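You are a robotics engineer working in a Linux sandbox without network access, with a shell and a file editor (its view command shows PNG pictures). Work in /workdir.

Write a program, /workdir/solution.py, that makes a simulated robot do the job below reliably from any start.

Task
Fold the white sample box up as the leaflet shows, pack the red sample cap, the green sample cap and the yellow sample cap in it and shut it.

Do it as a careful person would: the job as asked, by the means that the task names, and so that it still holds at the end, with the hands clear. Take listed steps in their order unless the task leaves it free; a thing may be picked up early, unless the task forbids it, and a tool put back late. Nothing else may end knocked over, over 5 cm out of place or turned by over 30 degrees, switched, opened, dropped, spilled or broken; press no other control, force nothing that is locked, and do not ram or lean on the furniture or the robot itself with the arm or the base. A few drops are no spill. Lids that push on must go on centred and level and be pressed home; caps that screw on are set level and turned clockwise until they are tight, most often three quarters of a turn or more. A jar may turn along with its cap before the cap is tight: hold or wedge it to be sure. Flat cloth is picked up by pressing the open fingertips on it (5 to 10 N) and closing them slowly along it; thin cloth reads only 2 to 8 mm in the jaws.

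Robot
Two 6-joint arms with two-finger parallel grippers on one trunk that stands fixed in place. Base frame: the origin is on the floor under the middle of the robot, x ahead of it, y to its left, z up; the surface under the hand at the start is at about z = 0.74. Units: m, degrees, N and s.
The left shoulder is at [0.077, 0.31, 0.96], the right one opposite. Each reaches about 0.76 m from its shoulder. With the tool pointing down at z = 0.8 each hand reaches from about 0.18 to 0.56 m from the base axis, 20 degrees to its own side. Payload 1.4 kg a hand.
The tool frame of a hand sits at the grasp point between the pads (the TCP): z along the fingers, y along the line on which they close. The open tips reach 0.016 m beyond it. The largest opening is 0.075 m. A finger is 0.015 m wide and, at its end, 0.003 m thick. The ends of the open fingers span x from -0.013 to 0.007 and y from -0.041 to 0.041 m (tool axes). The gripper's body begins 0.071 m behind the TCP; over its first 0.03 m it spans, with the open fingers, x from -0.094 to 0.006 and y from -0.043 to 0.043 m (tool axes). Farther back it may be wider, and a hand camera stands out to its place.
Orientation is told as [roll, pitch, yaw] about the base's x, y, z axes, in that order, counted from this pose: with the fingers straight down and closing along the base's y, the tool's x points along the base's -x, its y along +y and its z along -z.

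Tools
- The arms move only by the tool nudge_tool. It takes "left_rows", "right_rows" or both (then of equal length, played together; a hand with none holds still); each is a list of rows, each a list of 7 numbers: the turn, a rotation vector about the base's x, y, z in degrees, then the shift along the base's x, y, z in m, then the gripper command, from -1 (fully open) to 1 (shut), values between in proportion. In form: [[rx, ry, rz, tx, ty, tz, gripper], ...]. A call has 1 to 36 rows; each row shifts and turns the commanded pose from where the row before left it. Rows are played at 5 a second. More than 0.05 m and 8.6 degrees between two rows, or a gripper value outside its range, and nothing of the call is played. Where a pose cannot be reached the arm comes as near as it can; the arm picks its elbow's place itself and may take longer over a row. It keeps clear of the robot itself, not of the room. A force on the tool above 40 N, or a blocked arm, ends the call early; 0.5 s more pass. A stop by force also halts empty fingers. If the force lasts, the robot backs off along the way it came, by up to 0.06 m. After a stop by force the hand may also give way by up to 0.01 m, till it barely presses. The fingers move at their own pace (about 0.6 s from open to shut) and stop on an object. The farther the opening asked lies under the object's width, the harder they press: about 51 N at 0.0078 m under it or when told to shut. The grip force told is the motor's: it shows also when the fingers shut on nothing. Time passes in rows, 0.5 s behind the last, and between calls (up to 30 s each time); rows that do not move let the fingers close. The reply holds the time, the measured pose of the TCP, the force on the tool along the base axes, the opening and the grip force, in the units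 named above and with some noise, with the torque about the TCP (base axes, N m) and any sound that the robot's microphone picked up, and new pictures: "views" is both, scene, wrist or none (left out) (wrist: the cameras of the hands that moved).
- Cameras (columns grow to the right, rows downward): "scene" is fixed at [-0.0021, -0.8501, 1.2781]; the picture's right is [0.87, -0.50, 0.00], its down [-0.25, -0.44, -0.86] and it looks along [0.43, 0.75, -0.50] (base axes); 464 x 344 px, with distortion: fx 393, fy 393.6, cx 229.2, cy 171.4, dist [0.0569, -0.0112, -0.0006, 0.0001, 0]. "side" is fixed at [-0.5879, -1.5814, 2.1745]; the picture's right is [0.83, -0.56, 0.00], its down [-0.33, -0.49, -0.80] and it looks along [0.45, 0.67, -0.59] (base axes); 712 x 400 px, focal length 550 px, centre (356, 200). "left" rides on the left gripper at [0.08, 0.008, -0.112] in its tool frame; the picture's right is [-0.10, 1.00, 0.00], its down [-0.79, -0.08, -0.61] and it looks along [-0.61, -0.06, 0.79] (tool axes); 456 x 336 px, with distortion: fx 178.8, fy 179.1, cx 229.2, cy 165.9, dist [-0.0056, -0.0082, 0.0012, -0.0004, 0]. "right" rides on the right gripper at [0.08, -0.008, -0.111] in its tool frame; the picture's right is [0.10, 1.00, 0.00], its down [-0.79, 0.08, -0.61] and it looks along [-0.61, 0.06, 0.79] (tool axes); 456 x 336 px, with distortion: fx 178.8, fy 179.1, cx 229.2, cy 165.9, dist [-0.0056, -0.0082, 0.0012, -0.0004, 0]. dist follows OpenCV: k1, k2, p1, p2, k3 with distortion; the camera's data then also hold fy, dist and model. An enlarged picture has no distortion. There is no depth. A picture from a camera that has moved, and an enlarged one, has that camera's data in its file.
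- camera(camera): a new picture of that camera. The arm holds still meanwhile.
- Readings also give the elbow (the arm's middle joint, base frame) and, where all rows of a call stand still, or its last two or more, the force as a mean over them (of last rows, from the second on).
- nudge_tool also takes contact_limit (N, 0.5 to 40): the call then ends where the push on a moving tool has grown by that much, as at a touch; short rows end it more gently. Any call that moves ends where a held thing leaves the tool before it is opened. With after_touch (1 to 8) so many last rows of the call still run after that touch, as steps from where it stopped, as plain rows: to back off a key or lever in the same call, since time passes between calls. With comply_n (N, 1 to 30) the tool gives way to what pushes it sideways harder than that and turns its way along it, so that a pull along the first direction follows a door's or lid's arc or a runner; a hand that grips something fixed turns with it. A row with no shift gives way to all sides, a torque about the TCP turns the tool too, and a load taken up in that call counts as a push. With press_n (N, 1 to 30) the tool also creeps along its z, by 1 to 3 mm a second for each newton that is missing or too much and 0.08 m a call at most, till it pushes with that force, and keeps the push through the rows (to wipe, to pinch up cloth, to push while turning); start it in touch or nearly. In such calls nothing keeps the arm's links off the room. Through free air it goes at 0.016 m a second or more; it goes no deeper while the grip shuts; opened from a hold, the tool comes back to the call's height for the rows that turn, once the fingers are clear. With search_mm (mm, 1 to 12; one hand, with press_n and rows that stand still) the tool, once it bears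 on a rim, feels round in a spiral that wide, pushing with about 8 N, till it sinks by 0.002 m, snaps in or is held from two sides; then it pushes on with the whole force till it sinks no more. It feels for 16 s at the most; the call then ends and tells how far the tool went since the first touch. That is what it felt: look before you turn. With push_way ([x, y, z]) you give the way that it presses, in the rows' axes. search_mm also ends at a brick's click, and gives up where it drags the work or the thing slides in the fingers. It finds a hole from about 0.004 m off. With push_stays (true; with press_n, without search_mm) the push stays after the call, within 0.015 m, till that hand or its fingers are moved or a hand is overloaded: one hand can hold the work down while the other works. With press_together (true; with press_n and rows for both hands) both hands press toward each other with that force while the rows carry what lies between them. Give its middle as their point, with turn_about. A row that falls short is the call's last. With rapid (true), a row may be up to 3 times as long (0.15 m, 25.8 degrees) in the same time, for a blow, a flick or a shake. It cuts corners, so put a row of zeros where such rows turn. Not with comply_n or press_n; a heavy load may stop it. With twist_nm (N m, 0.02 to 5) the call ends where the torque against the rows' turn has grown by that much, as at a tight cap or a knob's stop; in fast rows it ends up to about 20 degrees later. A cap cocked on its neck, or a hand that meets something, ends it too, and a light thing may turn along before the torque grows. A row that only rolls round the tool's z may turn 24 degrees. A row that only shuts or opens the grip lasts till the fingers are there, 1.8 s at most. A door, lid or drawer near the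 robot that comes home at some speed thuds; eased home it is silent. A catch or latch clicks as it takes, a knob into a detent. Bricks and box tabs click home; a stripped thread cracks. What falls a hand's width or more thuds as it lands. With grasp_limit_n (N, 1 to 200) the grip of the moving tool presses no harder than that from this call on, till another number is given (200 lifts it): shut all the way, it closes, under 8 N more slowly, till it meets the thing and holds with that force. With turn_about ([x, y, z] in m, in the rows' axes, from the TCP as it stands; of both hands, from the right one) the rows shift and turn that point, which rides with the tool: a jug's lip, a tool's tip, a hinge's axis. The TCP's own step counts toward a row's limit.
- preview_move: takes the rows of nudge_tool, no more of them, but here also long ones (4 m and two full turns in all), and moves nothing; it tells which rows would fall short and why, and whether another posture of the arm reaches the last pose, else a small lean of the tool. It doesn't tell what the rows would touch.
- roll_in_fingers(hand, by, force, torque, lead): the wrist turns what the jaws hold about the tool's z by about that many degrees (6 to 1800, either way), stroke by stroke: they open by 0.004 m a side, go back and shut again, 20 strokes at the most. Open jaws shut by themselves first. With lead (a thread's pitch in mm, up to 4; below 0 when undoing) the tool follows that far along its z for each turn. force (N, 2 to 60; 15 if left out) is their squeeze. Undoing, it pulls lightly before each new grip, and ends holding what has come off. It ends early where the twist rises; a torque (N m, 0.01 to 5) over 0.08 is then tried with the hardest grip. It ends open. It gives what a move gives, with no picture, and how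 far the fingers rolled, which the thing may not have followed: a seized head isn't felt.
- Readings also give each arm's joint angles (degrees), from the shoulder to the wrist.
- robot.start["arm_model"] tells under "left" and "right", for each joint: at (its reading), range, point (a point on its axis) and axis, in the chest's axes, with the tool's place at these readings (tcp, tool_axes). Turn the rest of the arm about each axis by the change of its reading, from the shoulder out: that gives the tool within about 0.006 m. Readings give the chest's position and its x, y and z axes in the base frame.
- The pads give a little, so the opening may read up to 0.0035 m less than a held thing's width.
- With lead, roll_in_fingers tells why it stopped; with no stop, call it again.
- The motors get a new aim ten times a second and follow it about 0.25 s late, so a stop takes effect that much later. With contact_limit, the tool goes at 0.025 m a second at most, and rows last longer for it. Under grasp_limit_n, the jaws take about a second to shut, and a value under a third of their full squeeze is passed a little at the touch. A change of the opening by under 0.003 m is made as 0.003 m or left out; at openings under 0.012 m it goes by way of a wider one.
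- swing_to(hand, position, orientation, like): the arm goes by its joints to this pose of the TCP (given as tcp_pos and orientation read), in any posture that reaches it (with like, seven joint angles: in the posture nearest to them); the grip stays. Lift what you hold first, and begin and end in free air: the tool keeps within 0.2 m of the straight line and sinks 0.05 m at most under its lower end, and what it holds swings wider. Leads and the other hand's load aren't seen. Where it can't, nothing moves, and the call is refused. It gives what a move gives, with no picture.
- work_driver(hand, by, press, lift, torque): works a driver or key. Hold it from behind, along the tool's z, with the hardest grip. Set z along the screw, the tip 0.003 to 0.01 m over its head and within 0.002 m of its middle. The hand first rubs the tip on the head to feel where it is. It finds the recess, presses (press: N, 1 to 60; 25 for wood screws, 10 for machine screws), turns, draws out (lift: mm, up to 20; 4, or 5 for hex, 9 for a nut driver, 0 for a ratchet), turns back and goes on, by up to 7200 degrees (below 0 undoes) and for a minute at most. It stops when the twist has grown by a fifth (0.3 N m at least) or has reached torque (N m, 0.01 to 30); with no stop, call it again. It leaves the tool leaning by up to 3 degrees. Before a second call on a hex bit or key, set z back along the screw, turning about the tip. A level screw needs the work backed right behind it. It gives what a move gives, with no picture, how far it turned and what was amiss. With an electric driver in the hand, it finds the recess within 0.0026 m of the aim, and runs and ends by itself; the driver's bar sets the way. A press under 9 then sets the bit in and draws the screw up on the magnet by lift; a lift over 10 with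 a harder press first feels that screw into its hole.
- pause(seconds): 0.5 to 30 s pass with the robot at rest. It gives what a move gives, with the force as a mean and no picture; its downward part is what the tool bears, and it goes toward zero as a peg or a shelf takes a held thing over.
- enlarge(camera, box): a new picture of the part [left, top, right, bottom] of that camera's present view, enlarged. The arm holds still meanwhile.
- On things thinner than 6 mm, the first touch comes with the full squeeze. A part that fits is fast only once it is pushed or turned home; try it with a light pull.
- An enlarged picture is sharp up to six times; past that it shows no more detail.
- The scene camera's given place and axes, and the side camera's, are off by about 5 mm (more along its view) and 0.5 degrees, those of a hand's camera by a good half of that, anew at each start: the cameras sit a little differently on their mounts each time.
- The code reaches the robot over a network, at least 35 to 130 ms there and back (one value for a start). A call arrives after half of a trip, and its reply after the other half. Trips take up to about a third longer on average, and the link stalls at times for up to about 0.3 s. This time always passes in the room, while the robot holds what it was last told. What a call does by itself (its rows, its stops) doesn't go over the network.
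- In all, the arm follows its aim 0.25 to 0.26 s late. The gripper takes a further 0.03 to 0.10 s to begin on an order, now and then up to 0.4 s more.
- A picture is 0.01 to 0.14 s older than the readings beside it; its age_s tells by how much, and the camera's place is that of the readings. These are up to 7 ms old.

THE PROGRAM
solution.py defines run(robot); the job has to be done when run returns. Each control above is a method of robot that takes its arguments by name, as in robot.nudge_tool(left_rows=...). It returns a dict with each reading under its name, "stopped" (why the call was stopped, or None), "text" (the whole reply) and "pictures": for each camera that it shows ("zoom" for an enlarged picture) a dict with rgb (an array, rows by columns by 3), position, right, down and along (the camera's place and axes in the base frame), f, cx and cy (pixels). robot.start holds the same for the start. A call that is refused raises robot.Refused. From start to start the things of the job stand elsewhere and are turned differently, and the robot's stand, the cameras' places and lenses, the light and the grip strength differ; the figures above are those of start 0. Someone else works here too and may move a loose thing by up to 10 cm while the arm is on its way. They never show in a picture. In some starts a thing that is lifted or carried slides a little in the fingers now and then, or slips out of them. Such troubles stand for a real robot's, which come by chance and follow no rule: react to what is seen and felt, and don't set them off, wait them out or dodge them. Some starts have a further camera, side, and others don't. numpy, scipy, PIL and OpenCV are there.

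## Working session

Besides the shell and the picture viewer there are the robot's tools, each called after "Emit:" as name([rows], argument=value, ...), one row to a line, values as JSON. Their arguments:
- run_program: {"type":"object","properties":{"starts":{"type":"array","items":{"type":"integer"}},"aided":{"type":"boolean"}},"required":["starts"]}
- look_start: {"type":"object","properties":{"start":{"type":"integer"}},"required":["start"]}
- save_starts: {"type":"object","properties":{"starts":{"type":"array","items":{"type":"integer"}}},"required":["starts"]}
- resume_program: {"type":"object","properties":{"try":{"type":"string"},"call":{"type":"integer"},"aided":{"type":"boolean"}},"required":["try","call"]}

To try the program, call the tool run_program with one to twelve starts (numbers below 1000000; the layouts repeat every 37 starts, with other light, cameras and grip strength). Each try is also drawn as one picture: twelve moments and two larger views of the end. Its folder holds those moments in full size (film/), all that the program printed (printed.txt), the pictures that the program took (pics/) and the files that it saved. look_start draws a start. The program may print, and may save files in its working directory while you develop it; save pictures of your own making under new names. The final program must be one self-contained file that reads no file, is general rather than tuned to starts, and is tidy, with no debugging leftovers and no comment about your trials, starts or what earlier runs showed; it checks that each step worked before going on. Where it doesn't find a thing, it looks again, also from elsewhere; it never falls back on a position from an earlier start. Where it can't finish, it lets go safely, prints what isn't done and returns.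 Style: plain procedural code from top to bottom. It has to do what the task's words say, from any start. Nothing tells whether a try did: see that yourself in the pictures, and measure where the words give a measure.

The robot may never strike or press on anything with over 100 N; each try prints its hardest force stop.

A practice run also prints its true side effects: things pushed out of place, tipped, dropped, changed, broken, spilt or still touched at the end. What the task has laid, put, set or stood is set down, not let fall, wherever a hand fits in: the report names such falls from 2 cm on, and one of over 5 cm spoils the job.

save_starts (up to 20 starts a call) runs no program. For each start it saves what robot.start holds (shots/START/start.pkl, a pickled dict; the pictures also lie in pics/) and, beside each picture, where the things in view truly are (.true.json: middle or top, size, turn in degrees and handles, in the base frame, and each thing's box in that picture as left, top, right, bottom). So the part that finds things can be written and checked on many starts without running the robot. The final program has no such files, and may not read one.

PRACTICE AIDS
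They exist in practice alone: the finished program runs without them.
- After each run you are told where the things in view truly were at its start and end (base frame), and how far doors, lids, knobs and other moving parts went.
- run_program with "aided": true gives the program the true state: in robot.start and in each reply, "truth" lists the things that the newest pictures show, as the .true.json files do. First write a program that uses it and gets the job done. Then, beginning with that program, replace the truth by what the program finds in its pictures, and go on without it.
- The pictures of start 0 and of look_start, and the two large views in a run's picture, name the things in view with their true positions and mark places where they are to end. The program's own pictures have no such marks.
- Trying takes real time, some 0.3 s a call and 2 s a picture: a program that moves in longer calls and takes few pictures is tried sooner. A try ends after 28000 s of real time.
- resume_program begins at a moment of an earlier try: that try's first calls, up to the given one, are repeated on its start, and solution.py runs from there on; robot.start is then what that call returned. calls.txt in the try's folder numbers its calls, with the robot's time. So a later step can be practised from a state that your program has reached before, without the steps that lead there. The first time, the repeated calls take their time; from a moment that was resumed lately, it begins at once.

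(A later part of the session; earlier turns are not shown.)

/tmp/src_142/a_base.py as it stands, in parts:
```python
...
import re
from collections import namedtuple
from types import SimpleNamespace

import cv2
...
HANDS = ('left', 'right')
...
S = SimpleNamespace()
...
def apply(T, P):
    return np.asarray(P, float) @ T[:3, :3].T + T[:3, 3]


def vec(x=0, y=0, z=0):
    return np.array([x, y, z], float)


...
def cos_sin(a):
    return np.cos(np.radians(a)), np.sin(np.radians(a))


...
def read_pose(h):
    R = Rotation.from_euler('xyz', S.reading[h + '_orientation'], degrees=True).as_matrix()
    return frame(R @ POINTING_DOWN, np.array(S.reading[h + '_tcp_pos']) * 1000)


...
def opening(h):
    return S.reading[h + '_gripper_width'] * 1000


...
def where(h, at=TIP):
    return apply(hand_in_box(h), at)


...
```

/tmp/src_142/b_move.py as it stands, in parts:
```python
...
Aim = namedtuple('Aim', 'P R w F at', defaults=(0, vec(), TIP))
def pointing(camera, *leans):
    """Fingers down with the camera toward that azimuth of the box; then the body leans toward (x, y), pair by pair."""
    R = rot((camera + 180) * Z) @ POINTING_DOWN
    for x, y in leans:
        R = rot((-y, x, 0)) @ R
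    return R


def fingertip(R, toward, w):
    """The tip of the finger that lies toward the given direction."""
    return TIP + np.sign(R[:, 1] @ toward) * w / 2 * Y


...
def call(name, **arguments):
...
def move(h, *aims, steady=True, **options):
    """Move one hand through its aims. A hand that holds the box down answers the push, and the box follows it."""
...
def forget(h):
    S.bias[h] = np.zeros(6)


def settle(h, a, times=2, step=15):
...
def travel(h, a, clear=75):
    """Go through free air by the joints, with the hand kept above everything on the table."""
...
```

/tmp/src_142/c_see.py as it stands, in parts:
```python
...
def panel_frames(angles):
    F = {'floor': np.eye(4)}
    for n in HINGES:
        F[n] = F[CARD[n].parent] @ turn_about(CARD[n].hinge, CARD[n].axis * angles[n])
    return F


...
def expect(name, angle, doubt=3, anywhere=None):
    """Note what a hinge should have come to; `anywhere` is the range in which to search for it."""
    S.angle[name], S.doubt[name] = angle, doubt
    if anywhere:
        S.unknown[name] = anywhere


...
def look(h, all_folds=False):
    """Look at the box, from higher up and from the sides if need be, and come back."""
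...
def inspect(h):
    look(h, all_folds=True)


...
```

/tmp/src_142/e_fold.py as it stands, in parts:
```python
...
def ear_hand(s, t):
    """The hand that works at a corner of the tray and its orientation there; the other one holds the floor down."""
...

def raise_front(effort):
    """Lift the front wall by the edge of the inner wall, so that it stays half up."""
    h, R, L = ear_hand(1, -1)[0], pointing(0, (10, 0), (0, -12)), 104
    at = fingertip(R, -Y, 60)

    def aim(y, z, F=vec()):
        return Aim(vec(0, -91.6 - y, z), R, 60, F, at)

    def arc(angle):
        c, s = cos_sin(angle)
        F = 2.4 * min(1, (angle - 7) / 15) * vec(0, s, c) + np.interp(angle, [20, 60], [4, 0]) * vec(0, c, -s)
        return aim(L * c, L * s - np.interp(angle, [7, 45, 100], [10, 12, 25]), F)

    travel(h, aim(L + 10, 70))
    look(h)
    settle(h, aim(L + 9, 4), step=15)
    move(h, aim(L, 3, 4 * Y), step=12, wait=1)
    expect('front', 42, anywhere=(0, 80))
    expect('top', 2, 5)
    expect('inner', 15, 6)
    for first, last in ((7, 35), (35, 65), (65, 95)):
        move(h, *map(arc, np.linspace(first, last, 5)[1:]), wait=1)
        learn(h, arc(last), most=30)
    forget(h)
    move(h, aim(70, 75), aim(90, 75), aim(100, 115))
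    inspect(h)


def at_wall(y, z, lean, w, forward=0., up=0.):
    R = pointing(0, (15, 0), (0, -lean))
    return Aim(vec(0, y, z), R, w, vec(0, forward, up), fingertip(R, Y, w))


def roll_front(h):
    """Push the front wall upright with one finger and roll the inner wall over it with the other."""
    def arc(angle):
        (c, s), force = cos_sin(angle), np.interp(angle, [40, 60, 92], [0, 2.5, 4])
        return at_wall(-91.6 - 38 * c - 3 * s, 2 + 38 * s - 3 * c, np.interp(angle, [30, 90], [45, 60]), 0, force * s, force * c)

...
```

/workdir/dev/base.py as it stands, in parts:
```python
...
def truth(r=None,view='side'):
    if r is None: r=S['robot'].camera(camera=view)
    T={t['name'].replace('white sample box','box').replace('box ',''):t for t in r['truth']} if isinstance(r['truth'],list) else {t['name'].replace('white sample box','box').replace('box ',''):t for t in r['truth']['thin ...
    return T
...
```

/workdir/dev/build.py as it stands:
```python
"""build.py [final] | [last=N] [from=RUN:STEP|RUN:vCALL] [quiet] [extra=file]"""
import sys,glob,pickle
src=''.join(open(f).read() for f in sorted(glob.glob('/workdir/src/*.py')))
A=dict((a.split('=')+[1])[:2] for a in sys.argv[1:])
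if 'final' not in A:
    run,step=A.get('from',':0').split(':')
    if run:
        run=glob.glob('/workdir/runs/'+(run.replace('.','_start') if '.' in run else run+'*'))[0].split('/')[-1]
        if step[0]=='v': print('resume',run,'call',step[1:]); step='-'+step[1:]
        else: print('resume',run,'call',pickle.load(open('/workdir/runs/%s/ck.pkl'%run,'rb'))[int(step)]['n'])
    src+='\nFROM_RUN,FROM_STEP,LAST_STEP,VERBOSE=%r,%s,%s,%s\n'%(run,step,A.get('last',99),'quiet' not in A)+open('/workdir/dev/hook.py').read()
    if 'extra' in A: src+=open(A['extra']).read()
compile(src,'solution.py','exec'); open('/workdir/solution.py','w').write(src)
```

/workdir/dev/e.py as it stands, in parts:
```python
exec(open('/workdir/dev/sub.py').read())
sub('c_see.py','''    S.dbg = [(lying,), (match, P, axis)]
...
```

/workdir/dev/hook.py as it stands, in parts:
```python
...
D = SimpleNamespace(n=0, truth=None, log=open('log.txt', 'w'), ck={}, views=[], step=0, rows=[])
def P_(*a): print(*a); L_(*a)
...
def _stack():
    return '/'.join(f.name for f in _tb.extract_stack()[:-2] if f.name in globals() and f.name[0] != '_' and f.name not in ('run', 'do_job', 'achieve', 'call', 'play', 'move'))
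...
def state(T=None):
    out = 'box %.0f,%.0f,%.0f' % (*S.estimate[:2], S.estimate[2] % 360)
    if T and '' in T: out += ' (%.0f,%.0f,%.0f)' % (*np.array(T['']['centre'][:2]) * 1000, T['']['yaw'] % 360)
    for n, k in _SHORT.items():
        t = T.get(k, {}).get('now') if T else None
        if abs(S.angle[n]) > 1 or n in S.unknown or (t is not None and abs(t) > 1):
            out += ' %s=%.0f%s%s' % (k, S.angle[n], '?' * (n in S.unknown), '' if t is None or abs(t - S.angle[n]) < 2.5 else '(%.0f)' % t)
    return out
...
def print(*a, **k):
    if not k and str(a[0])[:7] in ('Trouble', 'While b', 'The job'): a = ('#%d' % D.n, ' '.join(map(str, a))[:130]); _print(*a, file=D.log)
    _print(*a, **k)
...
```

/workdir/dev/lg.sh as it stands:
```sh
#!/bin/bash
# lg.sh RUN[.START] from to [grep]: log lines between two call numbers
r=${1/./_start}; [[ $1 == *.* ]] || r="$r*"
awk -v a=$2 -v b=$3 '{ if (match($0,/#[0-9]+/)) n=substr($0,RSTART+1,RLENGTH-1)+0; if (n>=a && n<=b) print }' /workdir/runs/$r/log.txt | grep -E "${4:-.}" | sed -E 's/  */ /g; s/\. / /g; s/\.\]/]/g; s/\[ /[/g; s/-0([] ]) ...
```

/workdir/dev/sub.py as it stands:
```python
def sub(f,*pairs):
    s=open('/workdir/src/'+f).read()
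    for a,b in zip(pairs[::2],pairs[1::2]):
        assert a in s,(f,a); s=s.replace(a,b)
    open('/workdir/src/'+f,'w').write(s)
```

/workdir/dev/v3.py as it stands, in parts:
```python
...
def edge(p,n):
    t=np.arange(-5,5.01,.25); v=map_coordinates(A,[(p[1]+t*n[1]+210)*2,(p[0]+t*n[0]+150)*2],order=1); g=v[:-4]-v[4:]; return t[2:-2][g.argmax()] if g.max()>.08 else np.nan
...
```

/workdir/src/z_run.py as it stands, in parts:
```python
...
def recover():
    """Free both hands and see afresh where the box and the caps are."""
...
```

```bash
cd /workdir && cat > dev/x_front.py <<'E'

_begin2 = begin
def begin(robot):
    _begin2(robot)
    if FOREIGN:
        S.reading = robot.start
        S.sent = {h: (read_pose(h), opening(h)) for h in HANDS}; S.lost = dict.fromkeys(HANDS, True)
        S.estimate[:3] = FOREIGN
        for n, a in ANGLES.items(): S.angle[n] = a
        recover(); P_(state(D.truth))
_learn2 = learn
def learn(h, a, *k, **kw):
    if _stack().startswith('raise_front') and 'settle' not in _stack():
        call('camera', camera='left'); print(where(h, a.at).round(0), a.P.round(0), [D.truth[k]['now'] for k in ('fw', 'wt', 'iw')])
    return _learn2(h, a, *k, **kw)
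E
python3 - <<'E'
exec(open('/workdir/dev/sub.py').read())
sub('e_fold.py','''    h, R, L = ear_hand(1, -1)[0], pointing(0, (10, 0), (0, -12)), 104
    at = fingertip(R, -Y, 60)

    def aim(y, z, F=vec()):
        return Aim(vec(0, -91.6 - y, z), R, 60, F, at)

    def arc(angle):
        c, s = cos_sin(angle)
        F = 2.4 * min(1, (angle - 7) / 15) * vec(0, s, c) + np.interp(angle, [20, 60], [4, 0]) * vec(0, c, -s)
        return aim(L * c, L * s - np.interp(angle, [7, 45, 100], [10, 12, 25]), F)

    travel(h, aim(L + 10, 70))
    look(h)
    settle(h, aim(L + 9, 4), step=15)
    move(h, aim(L, 3, 4 * Y), step=12, wait=1)
    expect('front', 42, anywhere=(0, 80))
    expect('top', 2, 5)
    expect('inner', 15, 6)
    for first, last in ((7, 35), (35, 65), (65, 95)):
''','''    h, R = ear_hand(1, -1)[0], pointing(0, (10, 0), (0, -27))
    at = fingertip(R, -Y, 60)

    def aim(y, z, F=vec()):
        return Aim(vec(0, -91.6 - y, z), R, 60, F, at)

    def arc(angle):
        c, s = cos_sin(angle)
        F = 2.4 * min(1, (angle - start) / 15) * vec(0, s, c) + np.interp(angle, [20, 60], [3, 0]) * vec(0, c, -s)
        r, down = np.interp(angle, [start, 65], [np.hypot(y, z), 100]), under + np.interp(angle, [45, 95], [0, 10])
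        return aim(r * c - np.interp(angle, [65, 95], [0.5, 0]) * under, r * s - down, F)

    travel(h, aim(114, 70))
    look(h)
    y, z = (apply(panel_frames(S.angle)['inner'], (0, -197, 0))[1:] + [91.6, 0]) * [-1, 1]
    start, under = np.degrees(np.arctan2(z, y)), np.clip(z - 2, 10, 25)
    move(h, aim(y + 12, z + 12))
    settle(h, aim(y + 9, z - under + 1), step=15)
    move(h, arc(start), step=12, wait=1)
    expect('front', 42, anywhere=(0, 80))
    expect('top', 2, 5)
    expect('inner', 15, 6)
    for first, last in pairwise(np.linspace(start, 95, 4)):
''')
sub('a_base.py','from collections import namedtuple\n','from collections import namedtuple\nfrom itertools import pairwise\n')
E
python3 --version; grep -n "pairwise\|zip(P, P" src/*.py | head; (cat dev/x_front.py; echo "FOREIGN=(385,-131,179); ANGLES={}") > /tmp/x.py; python3 dev/build.py from=143:12 last=13 extra=/tmp/x.py
```

```text
Python 3.13.15
src/a_base.py:10:from itertools import pairwise
src/b_move.py:117:        rows = {h + '_rows': [row_between(A, B, w) for (A, _), (B, w) in zip(P, P[1:])] for h, P in poses.items()}
src/e_fold.py:256:    for first, last in pairwise(np.linspace(start, 95, 4)):
resume 143_start206 call 340
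```

Emit:
resume_program(try="142_start206", call=393, aided=true)

```text
start 206: the program ran to its end; ended at 721 s after 97 calls; force stops 0; side effects: none; picture: runs/146_start206/film.png
truly, at the start (base frame, m): white sample box middle [0.387, -0.109, 0.741], turned 157.0 degrees; red sample cap middle [0.366, 0.214, 0.753], turned -6.0 degrees; white sample box inside top [0.386, -0.11, 0.743], turned 157.0 degrees; green sample cap middle [0.536, 0.247, 0.753], turned 112.0 degrees; yellow sample cap middle [0.267, 0.183, 0.753], turned 86.0 degrees; white sample box right side middle [0.283, -0.065, 0.741], turned to 0.0 degrees (shut 90.0, open 0.0); white sample box right back ear middle [0.238, -0.173, 0.741], turned to 0.0 degrees (shut 90.0, open 0.0); white sample box right front ear middle [0.329, 0.043, 0.741], turned to -0.0 degrees (shut 90.0, open 0.0); white sample box back wall middle [0.341, -0.217, 0.741], turned to -0.0 degrees (shut 90.0, open 0.0); white sample box front wall middle [0.432, 0.0, 0.741], turned to -0.0 degrees (shut 90.0, open 0.0); white sample box wall top middle [0.444, 0.026, 0.741], turned to -0.0 degrees (shut 90.0, open 0.0); white sample box inner wall middle [0.455, 0.052, 0.741], turned to 0.0 degrees (shut 90.0, open 0.0); white sample box right lid wing middle [0.202, -0.283, 0.741], turned to 0.0 degrees (shut 90.0, open 0.0); white sample box left side middle [0.49, -0.152, 0.741], turned to 0.0 degrees (shut 90.0, open 0.0); purple paste jar middle [0.235, 0.395, 0.759], turned -90.0 degrees; white sample box lid middle [0.298, -0.32, 0.741], turned to 0.0 degrees (shut 90.0, open 0.0)
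truly, at the end (base frame, m): white sample box middle [0.411, -0.124, 0.742], turned 179.0 degrees; red sample cap middle [0.366, 0.214, 0.753], turned -6.0 degrees; white sample box inside top [0.411, -0.126, 0.743], turned 179.0 degrees; green sample cap middle [0.536, 0.247, 0.753], turned 112.0 degrees; yellow sample cap middle [0.267, 0.183, 0.753], turned 86.0 degrees; white sample box wall top middle [0.411, -0.035, 0.793], turned to 79.3 degrees (shut 90.0, open 0.0); white sample box inner wall middle [0.411, -0.039, 0.769], turned to 99.8 degrees (shut 90.0, open 0.0); white sample box front wall middle [0.411, -0.032, 0.767], turned to 89.6 degrees (shut 90.0, open 0.0); white sample box right front ear middle [0.354, -0.035, 0.767], turned to 89.6 degrees (shut 90.0, open 0.0); white sample box left front ear middle [0.468, -0.036, 0.767], turned to 89.6 degrees (shut 90.0, open 0.0); white sample box right back ear middle [0.352, -0.21, 0.767], turned to 93.2 degrees (shut 90.0, open 0.0); white sample box left back ear middle [0.467, -0.211, 0.767], turned to 93.7 degrees (shut 90.0, open 0.0); white sample box right side middle [0.324, -0.123, 0.767], turned to 90.4 degrees (shut 90.0, open 0.0); white sample box left side middle [0.497, -0.125, 0.767], turned to 90.4 degrees (shut 90.0, open 0.0); white sample box back wall middle [0.409, -0.241, 0.742], turned to 0.0 degrees (shut 90.0, open 0.0); white sample box lid middle [0.408, -0.353, 0.742], turned to -0.0 degrees (shut 90.0, open 0.0)
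truly, parts that move: white sample box right side turns from 90 (shut) to 0 (open) degrees: 0 at the start, 0 to 160.6 on the way, 90.4 at the end; white sample box right back ear turns from 90 (shut) to 0 (open) degrees: 0 at the start, -77.1 to 172 on the way, 93.2 at the end; white sample box right front ear turns from 90 (shut) to 0 (open) degrees: -0 at the start, -77.1 to 172 on the way, 89.6 at the end; white sample box back wall turns from 90 (shut) to 0 (open) degrees: -0 at the start, -7.6 to 4.4 on the way, 0 at the end; white sample box front wall turns from 90 (shut) to 0 (open) degrees: -0 at the start, -1.3 to 90.7 on the way, 89.6 at the end; white sample box wall top turns from 90 (shut) to 0 (open) degrees: -0 at the start, -0 to 97.6 on the way, 79.3 at the end; white sample box inner wall turns from 90 (shut) to 0 (open) degrees: 0 at the start, 0 to 109.8 on the way, 99.8 at the end; white sample box right lid wing turns from 90 (shut) to 0 (open) degrees: 0 at the start, 0 to 0 on the way, 0 at the end
box 381,-137,180 (397,-139,179) rs=90 ls=90 rfe=93 rbe=94 lfe=93 lbe=88 wt=0(4) iw=14
[ 26. -39.   1.] [ 20. -40.   3.] [0.0, 3.9, 12.6]
[-18. 303.   2.] [-20. 300.   3.] [0.0, 3.9, 12.6]
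[  -1. -161.   47.] [   0. -169.   50.] [19.6, 14.1, 23.7]
[   0. -132.   83.] [   0. -128.   76.] [46.1, 14.4, 23.9]
[ -1. -80.  82.] [  0. -83.  79.] [84.0, 14.0, 23.3]
12@358 the front wall is up x1: box 395,-120,180 (410,-123,179) rs=90 ls=91 rfe=93 rbe=94 lfe=94 lbe=88(94) fw=39 wt=4(7) iw=21(15)
13@402 the tabs are locked x1: box 395,-123,180 (411,-124,179) rs=90 ls=91 rfe=90 rbe=94 lfe=90 lbe=88(94) fw=89 wt=82 iw=97(100)
calls 437 clock 720.9
```

```bash
cd /workdir && grep -n "def needed_room" -B22 -A16 src/d_table.py
```

```text
96-    return norm(S.estimate[:2] - spot[:2]) < mm and abs(wrap(S.estimate[2] - spot[2])) < degrees
97-
98-
99-def between(a, b, t):
100-    """A pose of the card on its way from a to b, turning about its middle."""
101-    middle = 80 * Y
102-    yaw = a[2] + t * wrap(b[2] - a[2])
103-    p = (1 - t) * apply(flat_frame(*a), middle) + t * apply(flat_frame(*b), middle) - rot(yaw * Z) @ middle
104-    return vec(*p[:2], yaw)
105-
106-
107-def stations(goal):
108-    """The poses by which the card gets to a goal; a wide turn is made over the table's front edge."""
109-    start = S.estimate[:3].copy()
110-    turn = wrap(goal[2] - start[2])
111-    if abs(turn) < 60:
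112-        return [start, goal]
113-    pivot = vec(max(310, S.edge + 65), -170)
114-    yaws = start[2] + np.linspace(0, turn, int(abs(turn) / 40) + 2)[:-1]
115-    return [start] + [vec(*(pivot - rot(yaw * Z) @ (80 * Y))[:2], yaw) for yaw in yaws] + [goal]
116-
117-
118:def needed_room():
119-    """Where no cap's middle may be: on the card's way to the spot for folding, and where the hands work there."""
120-    poses = stations(S.tray_spot)
121-    room = np.zeros(GRID.shape[:2], bool)
122-    for a, b in zip(poses, poses[1:]):
123-        for t in np.linspace(0, 1, 8):
124-            room |= placed(card_corners(S.angle), flat_frame(*between(a, b, t)))
125-    lanes = [np.array([(-x, y, 0), (x, y, 0), (x, 400, 0), (-x, 400, 0)]) for x, y in ((205, -200), (130, -262))]
126-    return grown(room, CAP_RADIUS + 15) | placed(lanes, flat_frame(*S.front_spot))
127-
128-
129-def from_shoulder(h, P):
130-    return norm(P[..., :2] - S.arm[h].points[0][:2], axis=-1)
131-
132-
133-def toward_shoulder(h, P, turn=0, lean=0):
134-    """An orientation in the base frame with the camera toward the shoulder, turned from there, leaning its way."""
```

```bash
cd /workdir && python3 - <<'E'
import re
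s=open('src/e_fold.py').read()
a=s.index('def raise_front'); b=s.index('def at_wall')
s=s[:a]+'''def raise_front(effort):
    """Lift the front wall by the edge of the inner wall, so that it stays half up.

    The walls curl as they rise, so the fingertip closes in on the hinge on its way round, lest it pass over the edge.
    """
    h, R = ear_hand(1, -1)[0], pointing(0, (10, 0), (0, -26))
    at = fingertip(R, -Y, 60)

    def aim(out, z, F=vec()):
        return Aim(vec(0, -91.6 - out, z), R, 60, F, at)

    def arc(angle):
        c, s = cos_sin(angle)
        r = np.interp(angle, [start, 60, 100], [norm(tip), 76 - 4 * effort, 68 - 3 * effort])
        F = 2.4 * min(1, (angle - start) / 15) * vec(0, s, c) + np.interp(angle, [20, 60], [3, 0]) * vec(0, c, -s)
        return aim(r * c, r * s, F)

    travel(h, aim(114, 70))
    look(h)
    _, y, z = apply(panel_frames(S.angle)['inner'], -197 * Y)
    out, under = -91.6 - y, np.clip(z - 3, 0, 25)
    tip = vec(out - under / 2, max(z - under, 3))
    start = np.degrees(np.arctan2(tip[1], tip[0]))
    move(h, aim(out + 12, z + 12))
    settle(h, aim(out + 9, tip[1] + 1), step=15)
    move(h, arc(start), step=12, wait=1)
    expect('front', 42, anywhere=(0, 80))
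    expect('top', 2, 5)
    expect('inner', 15, 6)
    for angles in np.split(np.linspace(start, 100, 13)[1:], 3):
        move(h, *map(arc, angles), wait=1)
        learn(h, arc(angles[-1]), most=30)
    forget(h)
    move(h, aim(70, 70), aim(90, 75), aim(100, 115))
    inspect(h)


'''+s[b:]
open('src/e_fold.py','w').write(s)
exec(open('/workdir/dev/sub.py').read())
sub('a_base.py','from itertools import pairwise\n','')
E
cat >> dev/x_front.py <<'E'
_go_to2 = go_to
def go_to(spot, mm, degrees, *a):
    if not FOREIGN: _go_to2(spot, mm, degrees, *a)
E
(cat dev/x_front.py; echo "FOREIGN=(385,-131,179); ANGLES={}") > /tmp/x.py; python3 dev/build.py from=143:12 last=12 extra=/tmp/x.py
```

```text
resume 143_start206 call 340
```

Emit:
resume_program(try="142_start206", call=393, aided=true)

```text
start 206: the program ran to its end; ended at 653 s after 45 calls; force stops 0; side effects: none; picture: runs/147_start206/film.png
truly, at the start (base frame, m): white sample box middle [0.387, -0.109, 0.741], turned 157.0 degrees; red sample cap middle [0.366, 0.214, 0.753], turned -6.0 degrees; white sample box inside top [0.386, -0.11, 0.743], turned 157.0 degrees; green sample cap middle [0.536, 0.247, 0.753], turned 112.0 degrees; yellow sample cap middle [0.267, 0.183, 0.753], turned 86.0 degrees; white sample box right side middle [0.283, -0.065, 0.741], turned to 0.0 degrees (shut 90.0, open 0.0); white sample box right back ear middle [0.238, -0.173, 0.741], turned to 0.0 degrees (shut 90.0, open 0.0); white sample box right front ear middle [0.329, 0.043, 0.741], turned to -0.0 degrees (shut 90.0, open 0.0); white sample box back wall middle [0.341, -0.217, 0.741], turned to -0.0 degrees (shut 90.0, open 0.0); white sample box front wall middle [0.432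, 0.0, 0.741], turned to -0.0 degrees (shut 90.0, open 0.0); white sample box wall top middle [0.444, 0.026, 0.741], turned to -0.0 degrees (shut 90.0, open 0.0); white sample box inner wall middle [0.455, 0.052, 0.741], turned to 0.0 degrees (shut 90.0, open 0.0); white sample box right lid wing middle [0.202, -0.283, 0.741], turned to 0.0 degrees (shut 90.0, open 0.0); white sample box left side middle [0.49, -0.152, 0.741], turned to 0.0 degrees (shut 90.0, open 0.0); purple paste jar middle [0.235, 0.395, 0.759], turned -90.0 degrees; white sample box lid middle [0.298, -0.32, 0.741], turned to 0.0 degrees (shut 90.0, open 0.0)
truly, at the end (base frame, m): white sample box middle [0.397, -0.138, 0.742], turned 179.0 degrees; red sample cap middle [0.366, 0.214, 0.753], turned -6.0 degrees; white sample box inside top [0.397, -0.14, 0.743], turned 179.0 degrees; green sample cap middle [0.536, 0.247, 0.753], turned 112.0 degrees; yellow sample cap middle [0.267, 0.183, 0.753], turned 86.0 degrees; white sample box inner wall middle [0.399, 0.004, 0.805], turned to 14.9 degrees (shut 90.0, open 0.0); white sample box wall top middle [0.399, -0.008, 0.78], turned to 7.2 degrees (shut 90.0, open 0.0); white sample box right back ear middle [0.337, -0.224, 0.767], turned to 93.3 degrees (shut 90.0, open 0.0); white sample box left back ear middle [0.453, -0.226, 0.767], turned to 93.8 degrees (shut 90.0, open 0.0); white sample box right side middle [0.31, -0.137, 0.767], turned to 90.0 degrees (shut 90.0, open 0.0); white sample box left side middle [0.483, -0.14, 0.767], turned to 89.7 degrees (shut 90.0, open 0.0); white sample box back wall middle [0.395, -0.256, 0.742], turned to 0.0 degrees (shut 90.0, open 0.0); white sample box front wall middle [0.399, -0.028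, 0.759], turned to 44.0 degrees (shut 90.0, open 0.0); white sample box right front ear middle [0.341, -0.051, 0.767], turned to 93.4 degrees (shut 90.0, open 0.0); white sample box left front ear middle [0.456, -0.053, 0.767], turned to 92.8 degrees (shut 90.0, open 0.0); white sample box lid middle [0.393, -0.368, 0.742], turned to -0.0 degrees (shut 90.0, open 0.0)
truly, parts that move: white sample box right side turns from 90 (shut) to 0 (open) degrees: 0 at the start, 0 to 90 on the way, 90 at the end; white sample box right back ear turns from 90 (shut) to 0 (open) degrees: 0 at the start, 0 to 93.3 on the way, 93.3 at the end; white sample box right front ear turns from 90 (shut) to 0 (open) degrees: -0 at the start, -0 to 93.5 on the way, 93.4 at the end; white sample box back wall turns from 90 (shut) to 0 (open) degrees: -0 at the start, -0 to -0 on the way, 0 at the end; white sample box front wall turns from 90 (shut) to 0 (open) degrees: -0 at the start, -0 to 90.6 on the way, 44 at the end; white sample box wall top turns from 90 (shut) to 0 (open) degrees: -0 at the start, -0 to 16.3 on the way, 7.2 at the end; white sample box inner wall turns from 90 (shut) to 0 (open) degrees: 0 at the start, 0 to 26.9 on the way, 14.9 at the end; white sample box right lid wing turns from 90 (shut) to 0 (open) degrees: 0 at the start, 0 to 0 on the way, 0 at the end
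box 381,-137,179 (397,-138,179) rs=91 ls=90 rfe=93 rbe=94 lfe=93 lbe=87 wt=0(4) iw=14
[  -1. -156.   47.] [   0. -163.   49.] [19.3, 16.3, 26.9]
[  -0. -124.   77.] [   0. -120.   69.] [50.8, 15.4, 24.9]
[  0. -81.  68.] [  0. -80.  67.] [90.6, 14.3, 19.8]
12@358 the front wall is up x1: box 381,-136,179 (397,-138,179) rs=91 ls=90 rfe=93 rbe=94 lfe=94 lbe=87(94) fw=47(44) wt=5 iw=10(15)
calls 385 clock 652.9
```

```bash
cd /workdir && (cat dev/x_front.py; echo "FOREIGN=(385,-131,179); ANGLES={'front':6,'top':5,'inner':14}") > /tmp/x.py; python3 dev/build.py from=143:12 last=13 extra=/tmp/x.py; ls -d runs/126_*; grep -l "front wall is up x5" runs/126_*/log.txt
```

```text
resume 143_start206 call 340
runs/126_start27
runs/126_start28
runs/126_start29
runs/126_start30
runs/126_start31
runs/126_start32
runs/126_start34
runs/126_start35
runs/126_start28/log.txt
```

Emit:
resume_program(try="142_start206", call=405, aided=true)

```text
start 206: the program ran to its end; ended at 712 s after 76 calls; force stops 0; side effects: none; picture: runs/148_start206/film.png
truly, at the start (base frame, m): white sample box middle [0.387, -0.109, 0.741], turned 157.0 degrees; red sample cap middle [0.366, 0.214, 0.753], turned -6.0 degrees; white sample box inside top [0.386, -0.11, 0.743], turned 157.0 degrees; green sample cap middle [0.536, 0.247, 0.753], turned 112.0 degrees; yellow sample cap middle [0.267, 0.183, 0.753], turned 86.0 degrees; white sample box right side middle [0.283, -0.065, 0.741], turned to 0.0 degrees (shut 90.0, open 0.0); white sample box right back ear middle [0.238, -0.173, 0.741], turned to 0.0 degrees (shut 90.0, open 0.0); white sample box right front ear middle [0.329, 0.043, 0.741], turned to -0.0 degrees (shut 90.0, open 0.0); white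 sample box back wall middle [0.341, -0.217, 0.741], turned to -0.0 degrees (shut 90.0, open 0.0); white sample box front wall middle [0.432, 0.0, 0.741], turned to -0.0 degrees (shut 90.0, open 0.0); white sample box wall top middle [0.444, 0.026, 0.741], turned to -0.0 degrees (shut 90.0, open 0.0); white sample box inner wall middle [0.455, 0.052, 0.741], turned to 0.0 degrees (shut 90.0, open 0.0); white sample box right lid wing middle [0.202, -0.283, 0.741], turned to 0.0 degrees (shut 90.0, open 0.0); white sample box left side middle [0.49, -0.152, 0.741], turned to 0.0 degrees (shut 90.0, open 0.0); purple paste jar middle [0.235, 0.395, 0.759], turned -90.0 degrees; white sample box lid middle [0.298, -0.32, 0.741], turned to 0.0 degrees (shut 90.0, open 0.0)
truly, at the end (base frame, m): white sample box middle [0.397, -0.14, 0.742], turned 179.0 degrees; red sample cap middle [0.366, 0.214, 0.753], turned -6.0 degrees; white sample box inside top [0.397, -0.141, 0.743], turned 179.0 degrees; green sample cap middle [0.536, 0.247, 0.753], turned 112.0 degrees; yellow sample cap middle [0.267, 0.183, 0.753], turned 86.0 degrees; white sample box wall top middle [0.398, -0.051, 0.793], turned to 79.1 degrees (shut 90.0, open 0.0); white sample box inner wall middle [0.398, -0.055, 0.769], turned to 100.0 degrees (shut 90.0, open 0.0); white sample box front wall middle [0.398, -0.048, 0.767], turned to 89.6 degrees (shut 90.0, open 0.0); white sample box right front ear middle [0.341, -0.05, 0.767], turned to 89.6 degrees (shut 90.0, open 0.0); white sample box left front ear middle [0.455, -0.052, 0.767], turned to 89.6 degrees (shut 90.0, open 0.0); white sample box right back ear middle [0.337, -0.225, 0.767], turned to 93.3 degrees (shut 90.0, open 0.0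); white sample box left back ear middle [0.453, -0.227, 0.767], turned to 93.8 degrees (shut 90.0, open 0.0); white sample box right side middle [0.31, -0.138, 0.767], turned to 90.3 degrees (shut 90.0, open 0.0); white sample box left side middle [0.483, -0.141, 0.767], turned to 90.3 degrees (shut 90.0, open 0.0); white sample box back wall middle [0.395, -0.257, 0.742], turned to 0.0 degrees (shut 90.0, open 0.0); white sample box lid middle [0.393, -0.369, 0.742], turned to -0.0 degrees (shut 90.0, open 0.0)
truly, parts that move: white sample box right side turns from 90 (shut) to 0 (open) degrees: 0 at the start, 0 to 90.3 on the way, 90.3 at the end; white sample box right back ear turns from 90 (shut) to 0 (open) degrees: 0 at the start, 0 to 93.3 on the way, 93.3 at the end; white sample box right front ear turns from 90 (shut) to 0 (open) degrees: -0 at the start, -0 to 95.2 on the way, 89.6 at the end; white sample box back wall turns from 90 (shut) to 0 (open) degrees: -0 at the start, -0.2 to 4 on the way, 0 at the end; white sample box front wall turns from 90 (shut) to 0 (open) degrees: -0 at the start, -0 to 90.7 on the way, 89.6 at the end; white sample box wall top turns from 90 (shut) to 0 (open) degrees: -0 at the start, -0 to 97.2 on the way, 79.1 at the end; white sample box inner wall turns from 90 (shut) to 0 (open) degrees: 0 at the start, 0 to 110.5 on the way, 100 at the end; white sample box right lid wing turns from 90 (shut) to 0 (open) degrees: 0 at the start, 0 to 0 on the way, 0 at the end
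box 381,-136,180 (396,-139,179) rs=91 ls=90 rfe=93 rbe=94 lfe=93 lbe=88 fw=6 wt=5 iw=14
[   1. -149.   44.] [   0. -159.   47.] [26.4, 12.2, 21.0]
[   2. -128.   74.] [   0. -120.   69.] [49.5, 12.9, 21.7]
[ -1. -77.  71.] [  0. -80.  67.] [90.6, 14.4, 20.9]
12@358 the front wall is up x1: box 380,-136,179 (396,-139,179) rs=91 ls=90 rfe=93 rbe=94 lfe=94 lbe=87(94) fw=47(44) wt=2(7) iw=15
13@381 the tabs are locked x1: box 382,-138,179 (397,-140,179) rs=90 ls=91 rfe=90 rbe=95 lfe=90 lbe=87(94) fw=89 wt=82(79) iw=97(100)
calls 416 clock 711.5
```

```bash
cd /workdir && dev/lg.sh 126.28 544 580 | head -40; python3 dev/build.py quiet
```

```text
#544 SEE l stand_side/look/glance ok 96/0.98 box 381,-129,180 (395,-116,183) rs=89 ls=90 rfe=94 rbe=94 lfe=92 lbe=88 iw=14
#544 CAPS
11@530 a side is upright x1: box 381,-129,180 (395,-116,183) rs=89 ls=90 rfe=94 rbe=94 lfe=92 lbe=88 iw=14
==== step 12 call 544 the front wall is up
 #545 raise_front/travel l [-3 -176 77] w60 F[0 -1 -1]
#547 SEE l raise_front/look/glance ok 190/0.90 box 380,-130,180 (395,-116,183) rs=90 ls=90 rfe=94 rbe=94 lfe=93 lbe=88 iw=14
#547 CAPS
 #548 raise_front/settle l [-10 -161 50] w59 F[4 -2 17] r [2 32 -1] w0 F[1 1 16]
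 lag l [9.6 -14.4 -38.5] aim [0 -205 4]
#548 Trouble before the front wall is up: the left hand is held up
 #549 recover/back_off l [-7 -160 53] w59 F[2 0 3]
 #550 recover/back_off l [-8 -160 93] w60 F[0 0 0]
 #551 recover/back_off r [1 31 3] w0 F[0 -1 2]
 #552 recover/back_off r [4 31 97] w0 F[0 1 0]
 #553 recover/overlook/travel l [108 -461 204] w75 F[0 -1 -1]
 #556 recover/overlook/travel r [112 62 203] w75 F[0 -1 -1]
 #559 recover/overlook/travel r [115 251 204] w75 F[1 0 -1]
 #562 recover/overlook/travel l [106 -150 203] w75 F[0 -1 0]
#555 SEE l recover/find_box ok 155/0.86 box 378,-126,180 (395,-116,183) rs=90 ls=90 rfe=94 rbe=94 lfe=93 lbe=88 iw=13
#558 SEE r recover/find_box ok 395/0.94 box 381,-128,181 (395,-116,183) rs=90 ls=90 rfe=94 rbe=94 lfe=93 lbe=88 iw=13
#561 SEE r recover/find_box ok 353/0.97 box 381,-129,181 (395,-116,183) rs=90 ls=90 rfe=94 rbe=94 lfe=93 lbe=88 iw=13
#564 SEE l recover/find_box ok 426/0.96 box 380,-130,181 (395,-116,183) rs=90 ls=90 rfe=94 rbe=94 lfe=93 lbe=87 iw=13(10)
#564 CAPS green [532 100][537 116]
 #565 ear_hand/park/travel l [93 -512 199] w75 F[0 0 0]
 #566 ear_hand/hold/travel r [0 31 73] w0 F[-1 0 0]
#568 SEE r ear_hand/hold/look/glance ok 323/0.92 box 380,-129,181 (395,-116,183) rs=90 ls=90 rfe=94 rbe=94 lfe=93 lbe=88 iw=13
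#568 CAPS green [532 101][537 116] yellow [346 169][351 180]
 #569 raise_front/ear_hand/hold r [-1 31 12] w0 F[0 0 0]
 #570 raise_front/ear_hand/hold r [0 32 3] w0 F[0 0 2]
 #571 raise_front/ear_hand/hold r [1 34 0] w0 F[-1 1 19]
 #572 raise_front/travel l [0 -178 76] w60 F[1 -1 0]
#574 SEE l raise_front/look/glance ok 228/0.92 box 380,-129,181 (395,-116,183) rs=90 ls=90 rfe=94 rbe=94 lfe=94 lbe=88 iw=12
#574 CAPS
 #575 raise_front/settle l [-11 -164 42] w60 F[3 -1 14] r [0 34 0] w0 F[-1 -1 17]
 lag l [11.5 -11.6 -30.7] aim [0 -205 4]
#575 Trouble before the front wall is up: the left hand is held up
 #576 recover/back_off l [-12 -162 46] w60 F[0 0 0]
 #577 recover/back_off l [-9 -163 94] w60 F[-1 1 0]
 #578 recover/back_off r [0 31 4] w0 F[-1 0 3]
 #579 recover/back_off r [2 34 95] w0 F[0 -2 0]
```

Emit:
run_program(starts=[212,213,214,215,216,217,218,219,220,221,222,223], aided=true)

```text
start 212: the program ran to its end; ended at 1148 s after 729 calls; force stops 0; side effects: none; picture: runs/149_start212/film.png
truly, at the start (base frame, m): white sample box middle [0.545, -0.194, 0.741], turned 133.0 degrees; red sample cap middle [0.453, 0.035, 0.753], turned 128.0 degrees; white sample box inside top [0.544, -0.195, 0.743], turned 133.0 degrees; green sample cap middle [0.491, 0.138, 0.753], turned 61.0 degrees; yellow sample cap middle [0.618, 0.061, 0.753], turned -100.0 degrees; white sample box right back ear middle [0.383, -0.193, 0.741], turned to 0.0 degrees (shut 90.0, open 0.0); white sample box right lid wing middle [0.306, -0.279, 0.741], turned to 0.0 degrees (shut 90.0, open 0.0); white sample box back wall middle [0.459, -0.275, 0.741], turned to -0.0 degrees (shut 90.0, open 0.0); white sample box right side middle [0.468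, -0.113, 0.741], turned to 0.0 degrees (shut 90.0, open 0.0); white sample box lid middle [0.378, -0.351, 0.741], turned to -0.0 degrees (shut 90.0, open 0.0); purple paste jar middle [0.385, 0.245, 0.759], turned -90.0 degrees; white sample box left back ear middle [0.537, -0.356, 0.741], turned to 0.0 degrees (shut 90.0, open 0.0); white sample box lid flap middle [0.3, -0.425, 0.741], turned to 0.0 degrees (shut 90.0, open 0.0); white sample box left lid wing middle [0.445, -0.428, 0.741], turned to 0.0 degrees (shut 90.0, open 0.0); white sample box right front ear middle [0.554, -0.032, 0.741], turned to -0.0 degrees (shut 90.0, open 0.0); white sample box left side middle [0.622, -0.276, 0.741], turned to -0.0 degrees (shut 90.0, open 0.0)
truly, at the end (base frame, m): white sample box middle [0.42, 0.006, 0.741], turned -179.0 degrees; red sample cap middle [0.419, -0.038, 0.756], turned -74.0 degrees; white sample box inside top [0.42, 0.004, 0.743], turned -179.0 degrees; green sample cap middle [0.381, 0.023, 0.756], turned 69.0 degrees; yellow sample cap middle [0.454, 0.026, 0.756], turned -85.0 degrees; white sample box wall top middle [0.418, 0.094, 0.793], turned to 84.5 degrees (shut 90.0, open 0.0); white sample box right front ear middle [0.361, 0.093, 0.767], turned to 89.6 degrees (shut 90.0, open 0.0); white sample box right lid wing middle [0.34, 0.001, 0.771], turned to 96.3 degrees (shut 90.0, open 0.0); white sample box right side middle [0.333, 0.004, 0.767], turned to 90.3 degrees (shut 90.0, open 0.0); white sample box lid middle [0.42, -0.001, 0.791], turned to 93.4 degrees (shut 90.0, open 0.0); white sample box lid flap middle [0.418, 0.086, 0.768], turned to 86.4 degrees (shut 90.0, open 0.0); white sample box inner wall middle [0.418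, 0.091, 0.768], turned to 94.7 degrees (shut 90.0, open 0.0); white sample box front wall middle [0.418, 0.098, 0.767], turned to 89.5 degrees (shut 90.0, open 0.0); white sample box left front ear middle [0.476, 0.095, 0.767], turned to 89.6 degrees (shut 90.0, open 0.0); white sample box right back ear middle [0.364, -0.083, 0.767], turned to 90.5 degrees (shut 90.0, open 0.0); white sample box left lid wing middle [0.498, 0.003, 0.771], turned to 100.4 degrees (shut 90.0, open 0.0)
truly, parts that move: white sample box right back ear turns from 90 (shut) to 0 (open) degrees: 0 at the start, -78.9 to 172 on the way, 90.5 at the end; white sample box right lid wing turns from 90 (shut) to 0 (open) degrees: 0 at the start, 0 to 172 on the way, 96.3 at the end; white sample box back wall turns from 90 (shut) to 0 (open) degrees: -0 at the start, -2.1 to 90.5 on the way, 87.7 at the end; white sample box right side turns from 90 (shut) to 0 (open) degrees: 0 at the start, -0.1 to 161.4 on the way, 90.3 at the end; white sample box lid turns from 90 (shut) to 0 (open) degrees: -0 at the start, -1.1 to 93.4 on the way, 93.4 at the end; white sample box left back ear turns from 90 (shut) to 0 (open) degrees: 0 at the start, -78.4 to 158.7 on the way, 89.5 at the end; white sample box lid flap turns from 90 (shut) to 0 (open) degrees: 0 at the start, 0 to 117.3 on the way, 86.4 at the end; white sample box left lid wing turns from 90 (shut) to 0 (open) degrees: 0 at the start, 0 to 172 on the way, 100.4 at the end
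1@15 x3
#567 Trouble before a wing is up: stopped in row 7 (right hand): the arm was blocked (hand on something outside); the commanded pose is
22@541 x2
The box is folded, packed and shut.
calls 729 clock 1147.8

start 213: the program ran to its end; ended at 1081 s after 703 calls; force stops 0; side effects: none; picture: runs/149_start213/film.png
truly, at the start (base frame, m): white sample box middle [0.467, -0.303, 0.741], turned -174.0 degrees; red sample cap middle [0.346, 0.013, 0.753], turned -53.0 degrees; white sample box inside top [0.467, -0.304, 0.743], turned -174.0 degrees; green sample cap middle [0.433, 0.003, 0.753], turned 96.0 degrees; yellow sample cap middle [0.419, 0.108, 0.753], turned -60.0 degrees; white paste jar middle [0.335, 0.365, 0.759], turned -90.0 degrees; white sample box right front ear middle [0.344, -0.197, 0.741], turned to -0.0 degrees (shut 90.0, open 0.0); white sample box right side middle [0.355, -0.314, 0.741], turned to 0.0 degrees (shut 90.0, open 0.0); purple paste jar middle [0.335, 0.195, 0.759], turned -90.0 degrees; white sample box front wall middle [0.455, -0.186, 0.741], turned to -0.0 degrees (shut 90.0, open 0.0); white sample box wall top middle [0.452, -0.157, 0.741], turned to -0.0 degrees (shut 90.0, open 0.0); white sample box right back ear middle [0.367, -0.43, 0.741], turned to 0.0 degrees (shut 90.0, open 0.0); white sample box inner wall middle [0.45, -0.129, 0.741], turned to 0.0 degrees (shut 90.0, open 0.0); teal box middle [0.52, 0.28, 0.767], turned -90.0 degrees; white sample box back wall middle [0.478, -0.419, 0.741], turned to -0.0 degrees (shut 90.0, open 0.0); white sample box left front ear middle [0.567, -0.175, 0.741], turned to -0.0 degrees (shut 90.0, open 0.0)
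truly, at the end (base frame, m): white sample box middle [0.393, -0.041, 0.741], turned -179.0 degrees; red sample cap middle [0.394, -0.083, 0.756], turned 156.0 degrees; white sample box inside top [0.393, -0.042, 0.743], turned -179.0 degrees; green sample cap middle [0.355, -0.021, 0.756], turned 71.0 degrees; yellow sample cap middle [0.428, -0.02, 0.756], turned 83.0 degrees; white sample box wall top middle [0.391, 0.048, 0.793], turned to 82.5 degrees (shut 90.0, open 0.0); white sample box right front ear middle [0.334, 0.047, 0.767], turned to 89.6 degrees (shut 90.0, open 0.0); white sample box right lid wing middle [0.313, -0.047, 0.769], turned to 94.8 degrees (shut 90.0, open 0.0); white sample box right side middle [0.307, -0.043, 0.767], turned to 90.3 degrees (shut 90.0, open 0.0); white sample box lid middle [0.393, -0.048, 0.789], turned to 94.5 degrees (shut 90.0, open 0.0); white sample box inner wall middle [0.391, 0.044, 0.768], turned to 96.6 degrees (shut 90.0, open 0.0); white sample box front wall middle [0.391, 0.051, 0.767], turned to 89.5 degrees (shut 90.0, open 0.0); white sample box lid flap middle [0.391, 0.04, 0.765], turned to 85.3 degrees (shut 90.0, open 0.0); white sample box left front ear middle [0.448, 0.049, 0.767], turned to 89.6 degrees (shut 90.0, open 0.0); white sample box right back ear middle [0.337, -0.13, 0.767], turned to 89.8 degrees (shut 90.0, open 0.0); white sample box left lid wing middle [0.473, -0.043, 0.769], turned to 95.1 degrees (shut 90.0, open 0.0)
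truly, parts that move: white sample box right front ear turns from 90 (shut) to 0 (open) degrees: -0 at the start, -78.8 to 172 on the way, 89.6 at the end; white sample box right side turns from 90 (shut) to 0 (open) degrees: 0 at the start, 0 to 161.1 on the way, 90.3 at the end; white sample box front wall turns from 90 (shut) to 0 (open) degrees: -0 at the start, -0.6 to 90.7 on the way, 89.5 at the end; white sample box wall top turns from 90 (shut) to 0 (open) degrees: -0 at the start, -0 to 98 on the way, 82.5 at the end; white sample box right back ear turns from 90 (shut) to 0 (open) degrees: 0 at the start, -78.8 to 172 on the way, 89.8 at the end; white sample box inner wall turns from 90 (shut) to 0 (open) degrees: 0 at the start, -0.1 to 108.5 on the way, 96.6 at the end; white sample box back wall turns from 90 (shut) to 0 (open) degrees: -0 at the start, -2.2 to 90.5 on the way, 87.7 at the end; white sample box left front ear turns from 90 (shut) to 0 (open) degrees: -0 at the start, -78.3 to 171.9 on the way, 89.6 at the end
1@15 x3
17@465 x2
The box is folded, packed and shut.
calls 703 clock 1081.2

start 214: the program ran to its end; ended at 1064 s after 662 calls; force stops 0; side effects: none; picture: runs/149_start214/film.png
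truly, at the start (base frame, m): white sample box middle [0.423, -0.169, 0.741], turned 165.0 degrees; red sample cap middle [0.275, 0.055, 0.753], turned 62.0 degrees; white sample box inside top [0.423, -0.171, 0.743], turned 165.0 degrees; green sample cap middle [0.334, 0.193, 0.753], turned 6.0 degrees; yellow sample cap middle [0.473, 0.215, 0.753], turned -104.0 degrees; white sample box right side middle [0.315, -0.14, 0.741], turned to 0.0 degrees (shut 90.0, open 0.0); white sample box right front ear middle [0.345, -0.027, 0.741], turned to -0.0 degrees (shut 90.0, open 0.0); white sample box right back ear middle [0.285, -0.253, 0.741], turned to 0.0 degrees (shut 90.0, open 0.0); white sample box front wall middle [0.453, -0.056, 0.741], turned to -0.0 degrees (shut 90.0, open 0.0); white sample box back wall middle [0.393, -0.283, 0.741], turned to -0.0 degrees (shut 90.0, open 0.0); white sample box wall top middle [0.461, -0.028, 0.741], turned to -0.0 degrees (shut 90.0, open 0.0); white sample box inner wall middle [0.468, -0.001, 0.741], turned to 0.0 degrees (shut 90.0, open 0.0); white sample box left side middle [0.531, -0.198, 0.741], turned to 0.0 degrees (shut 90.0, open 0.0); white sample box right lid wing middle [0.265, -0.368, 0.741], turned to 0.0 degrees (shut 90.0, open 0.0); white sample box left front ear middle [0.562, -0.085, 0.741], turned to -0.0 degrees (shut 90.0, open 0.0); purple paste jar middle [0.235, 0.295, 0.759], turned -90.0 degrees
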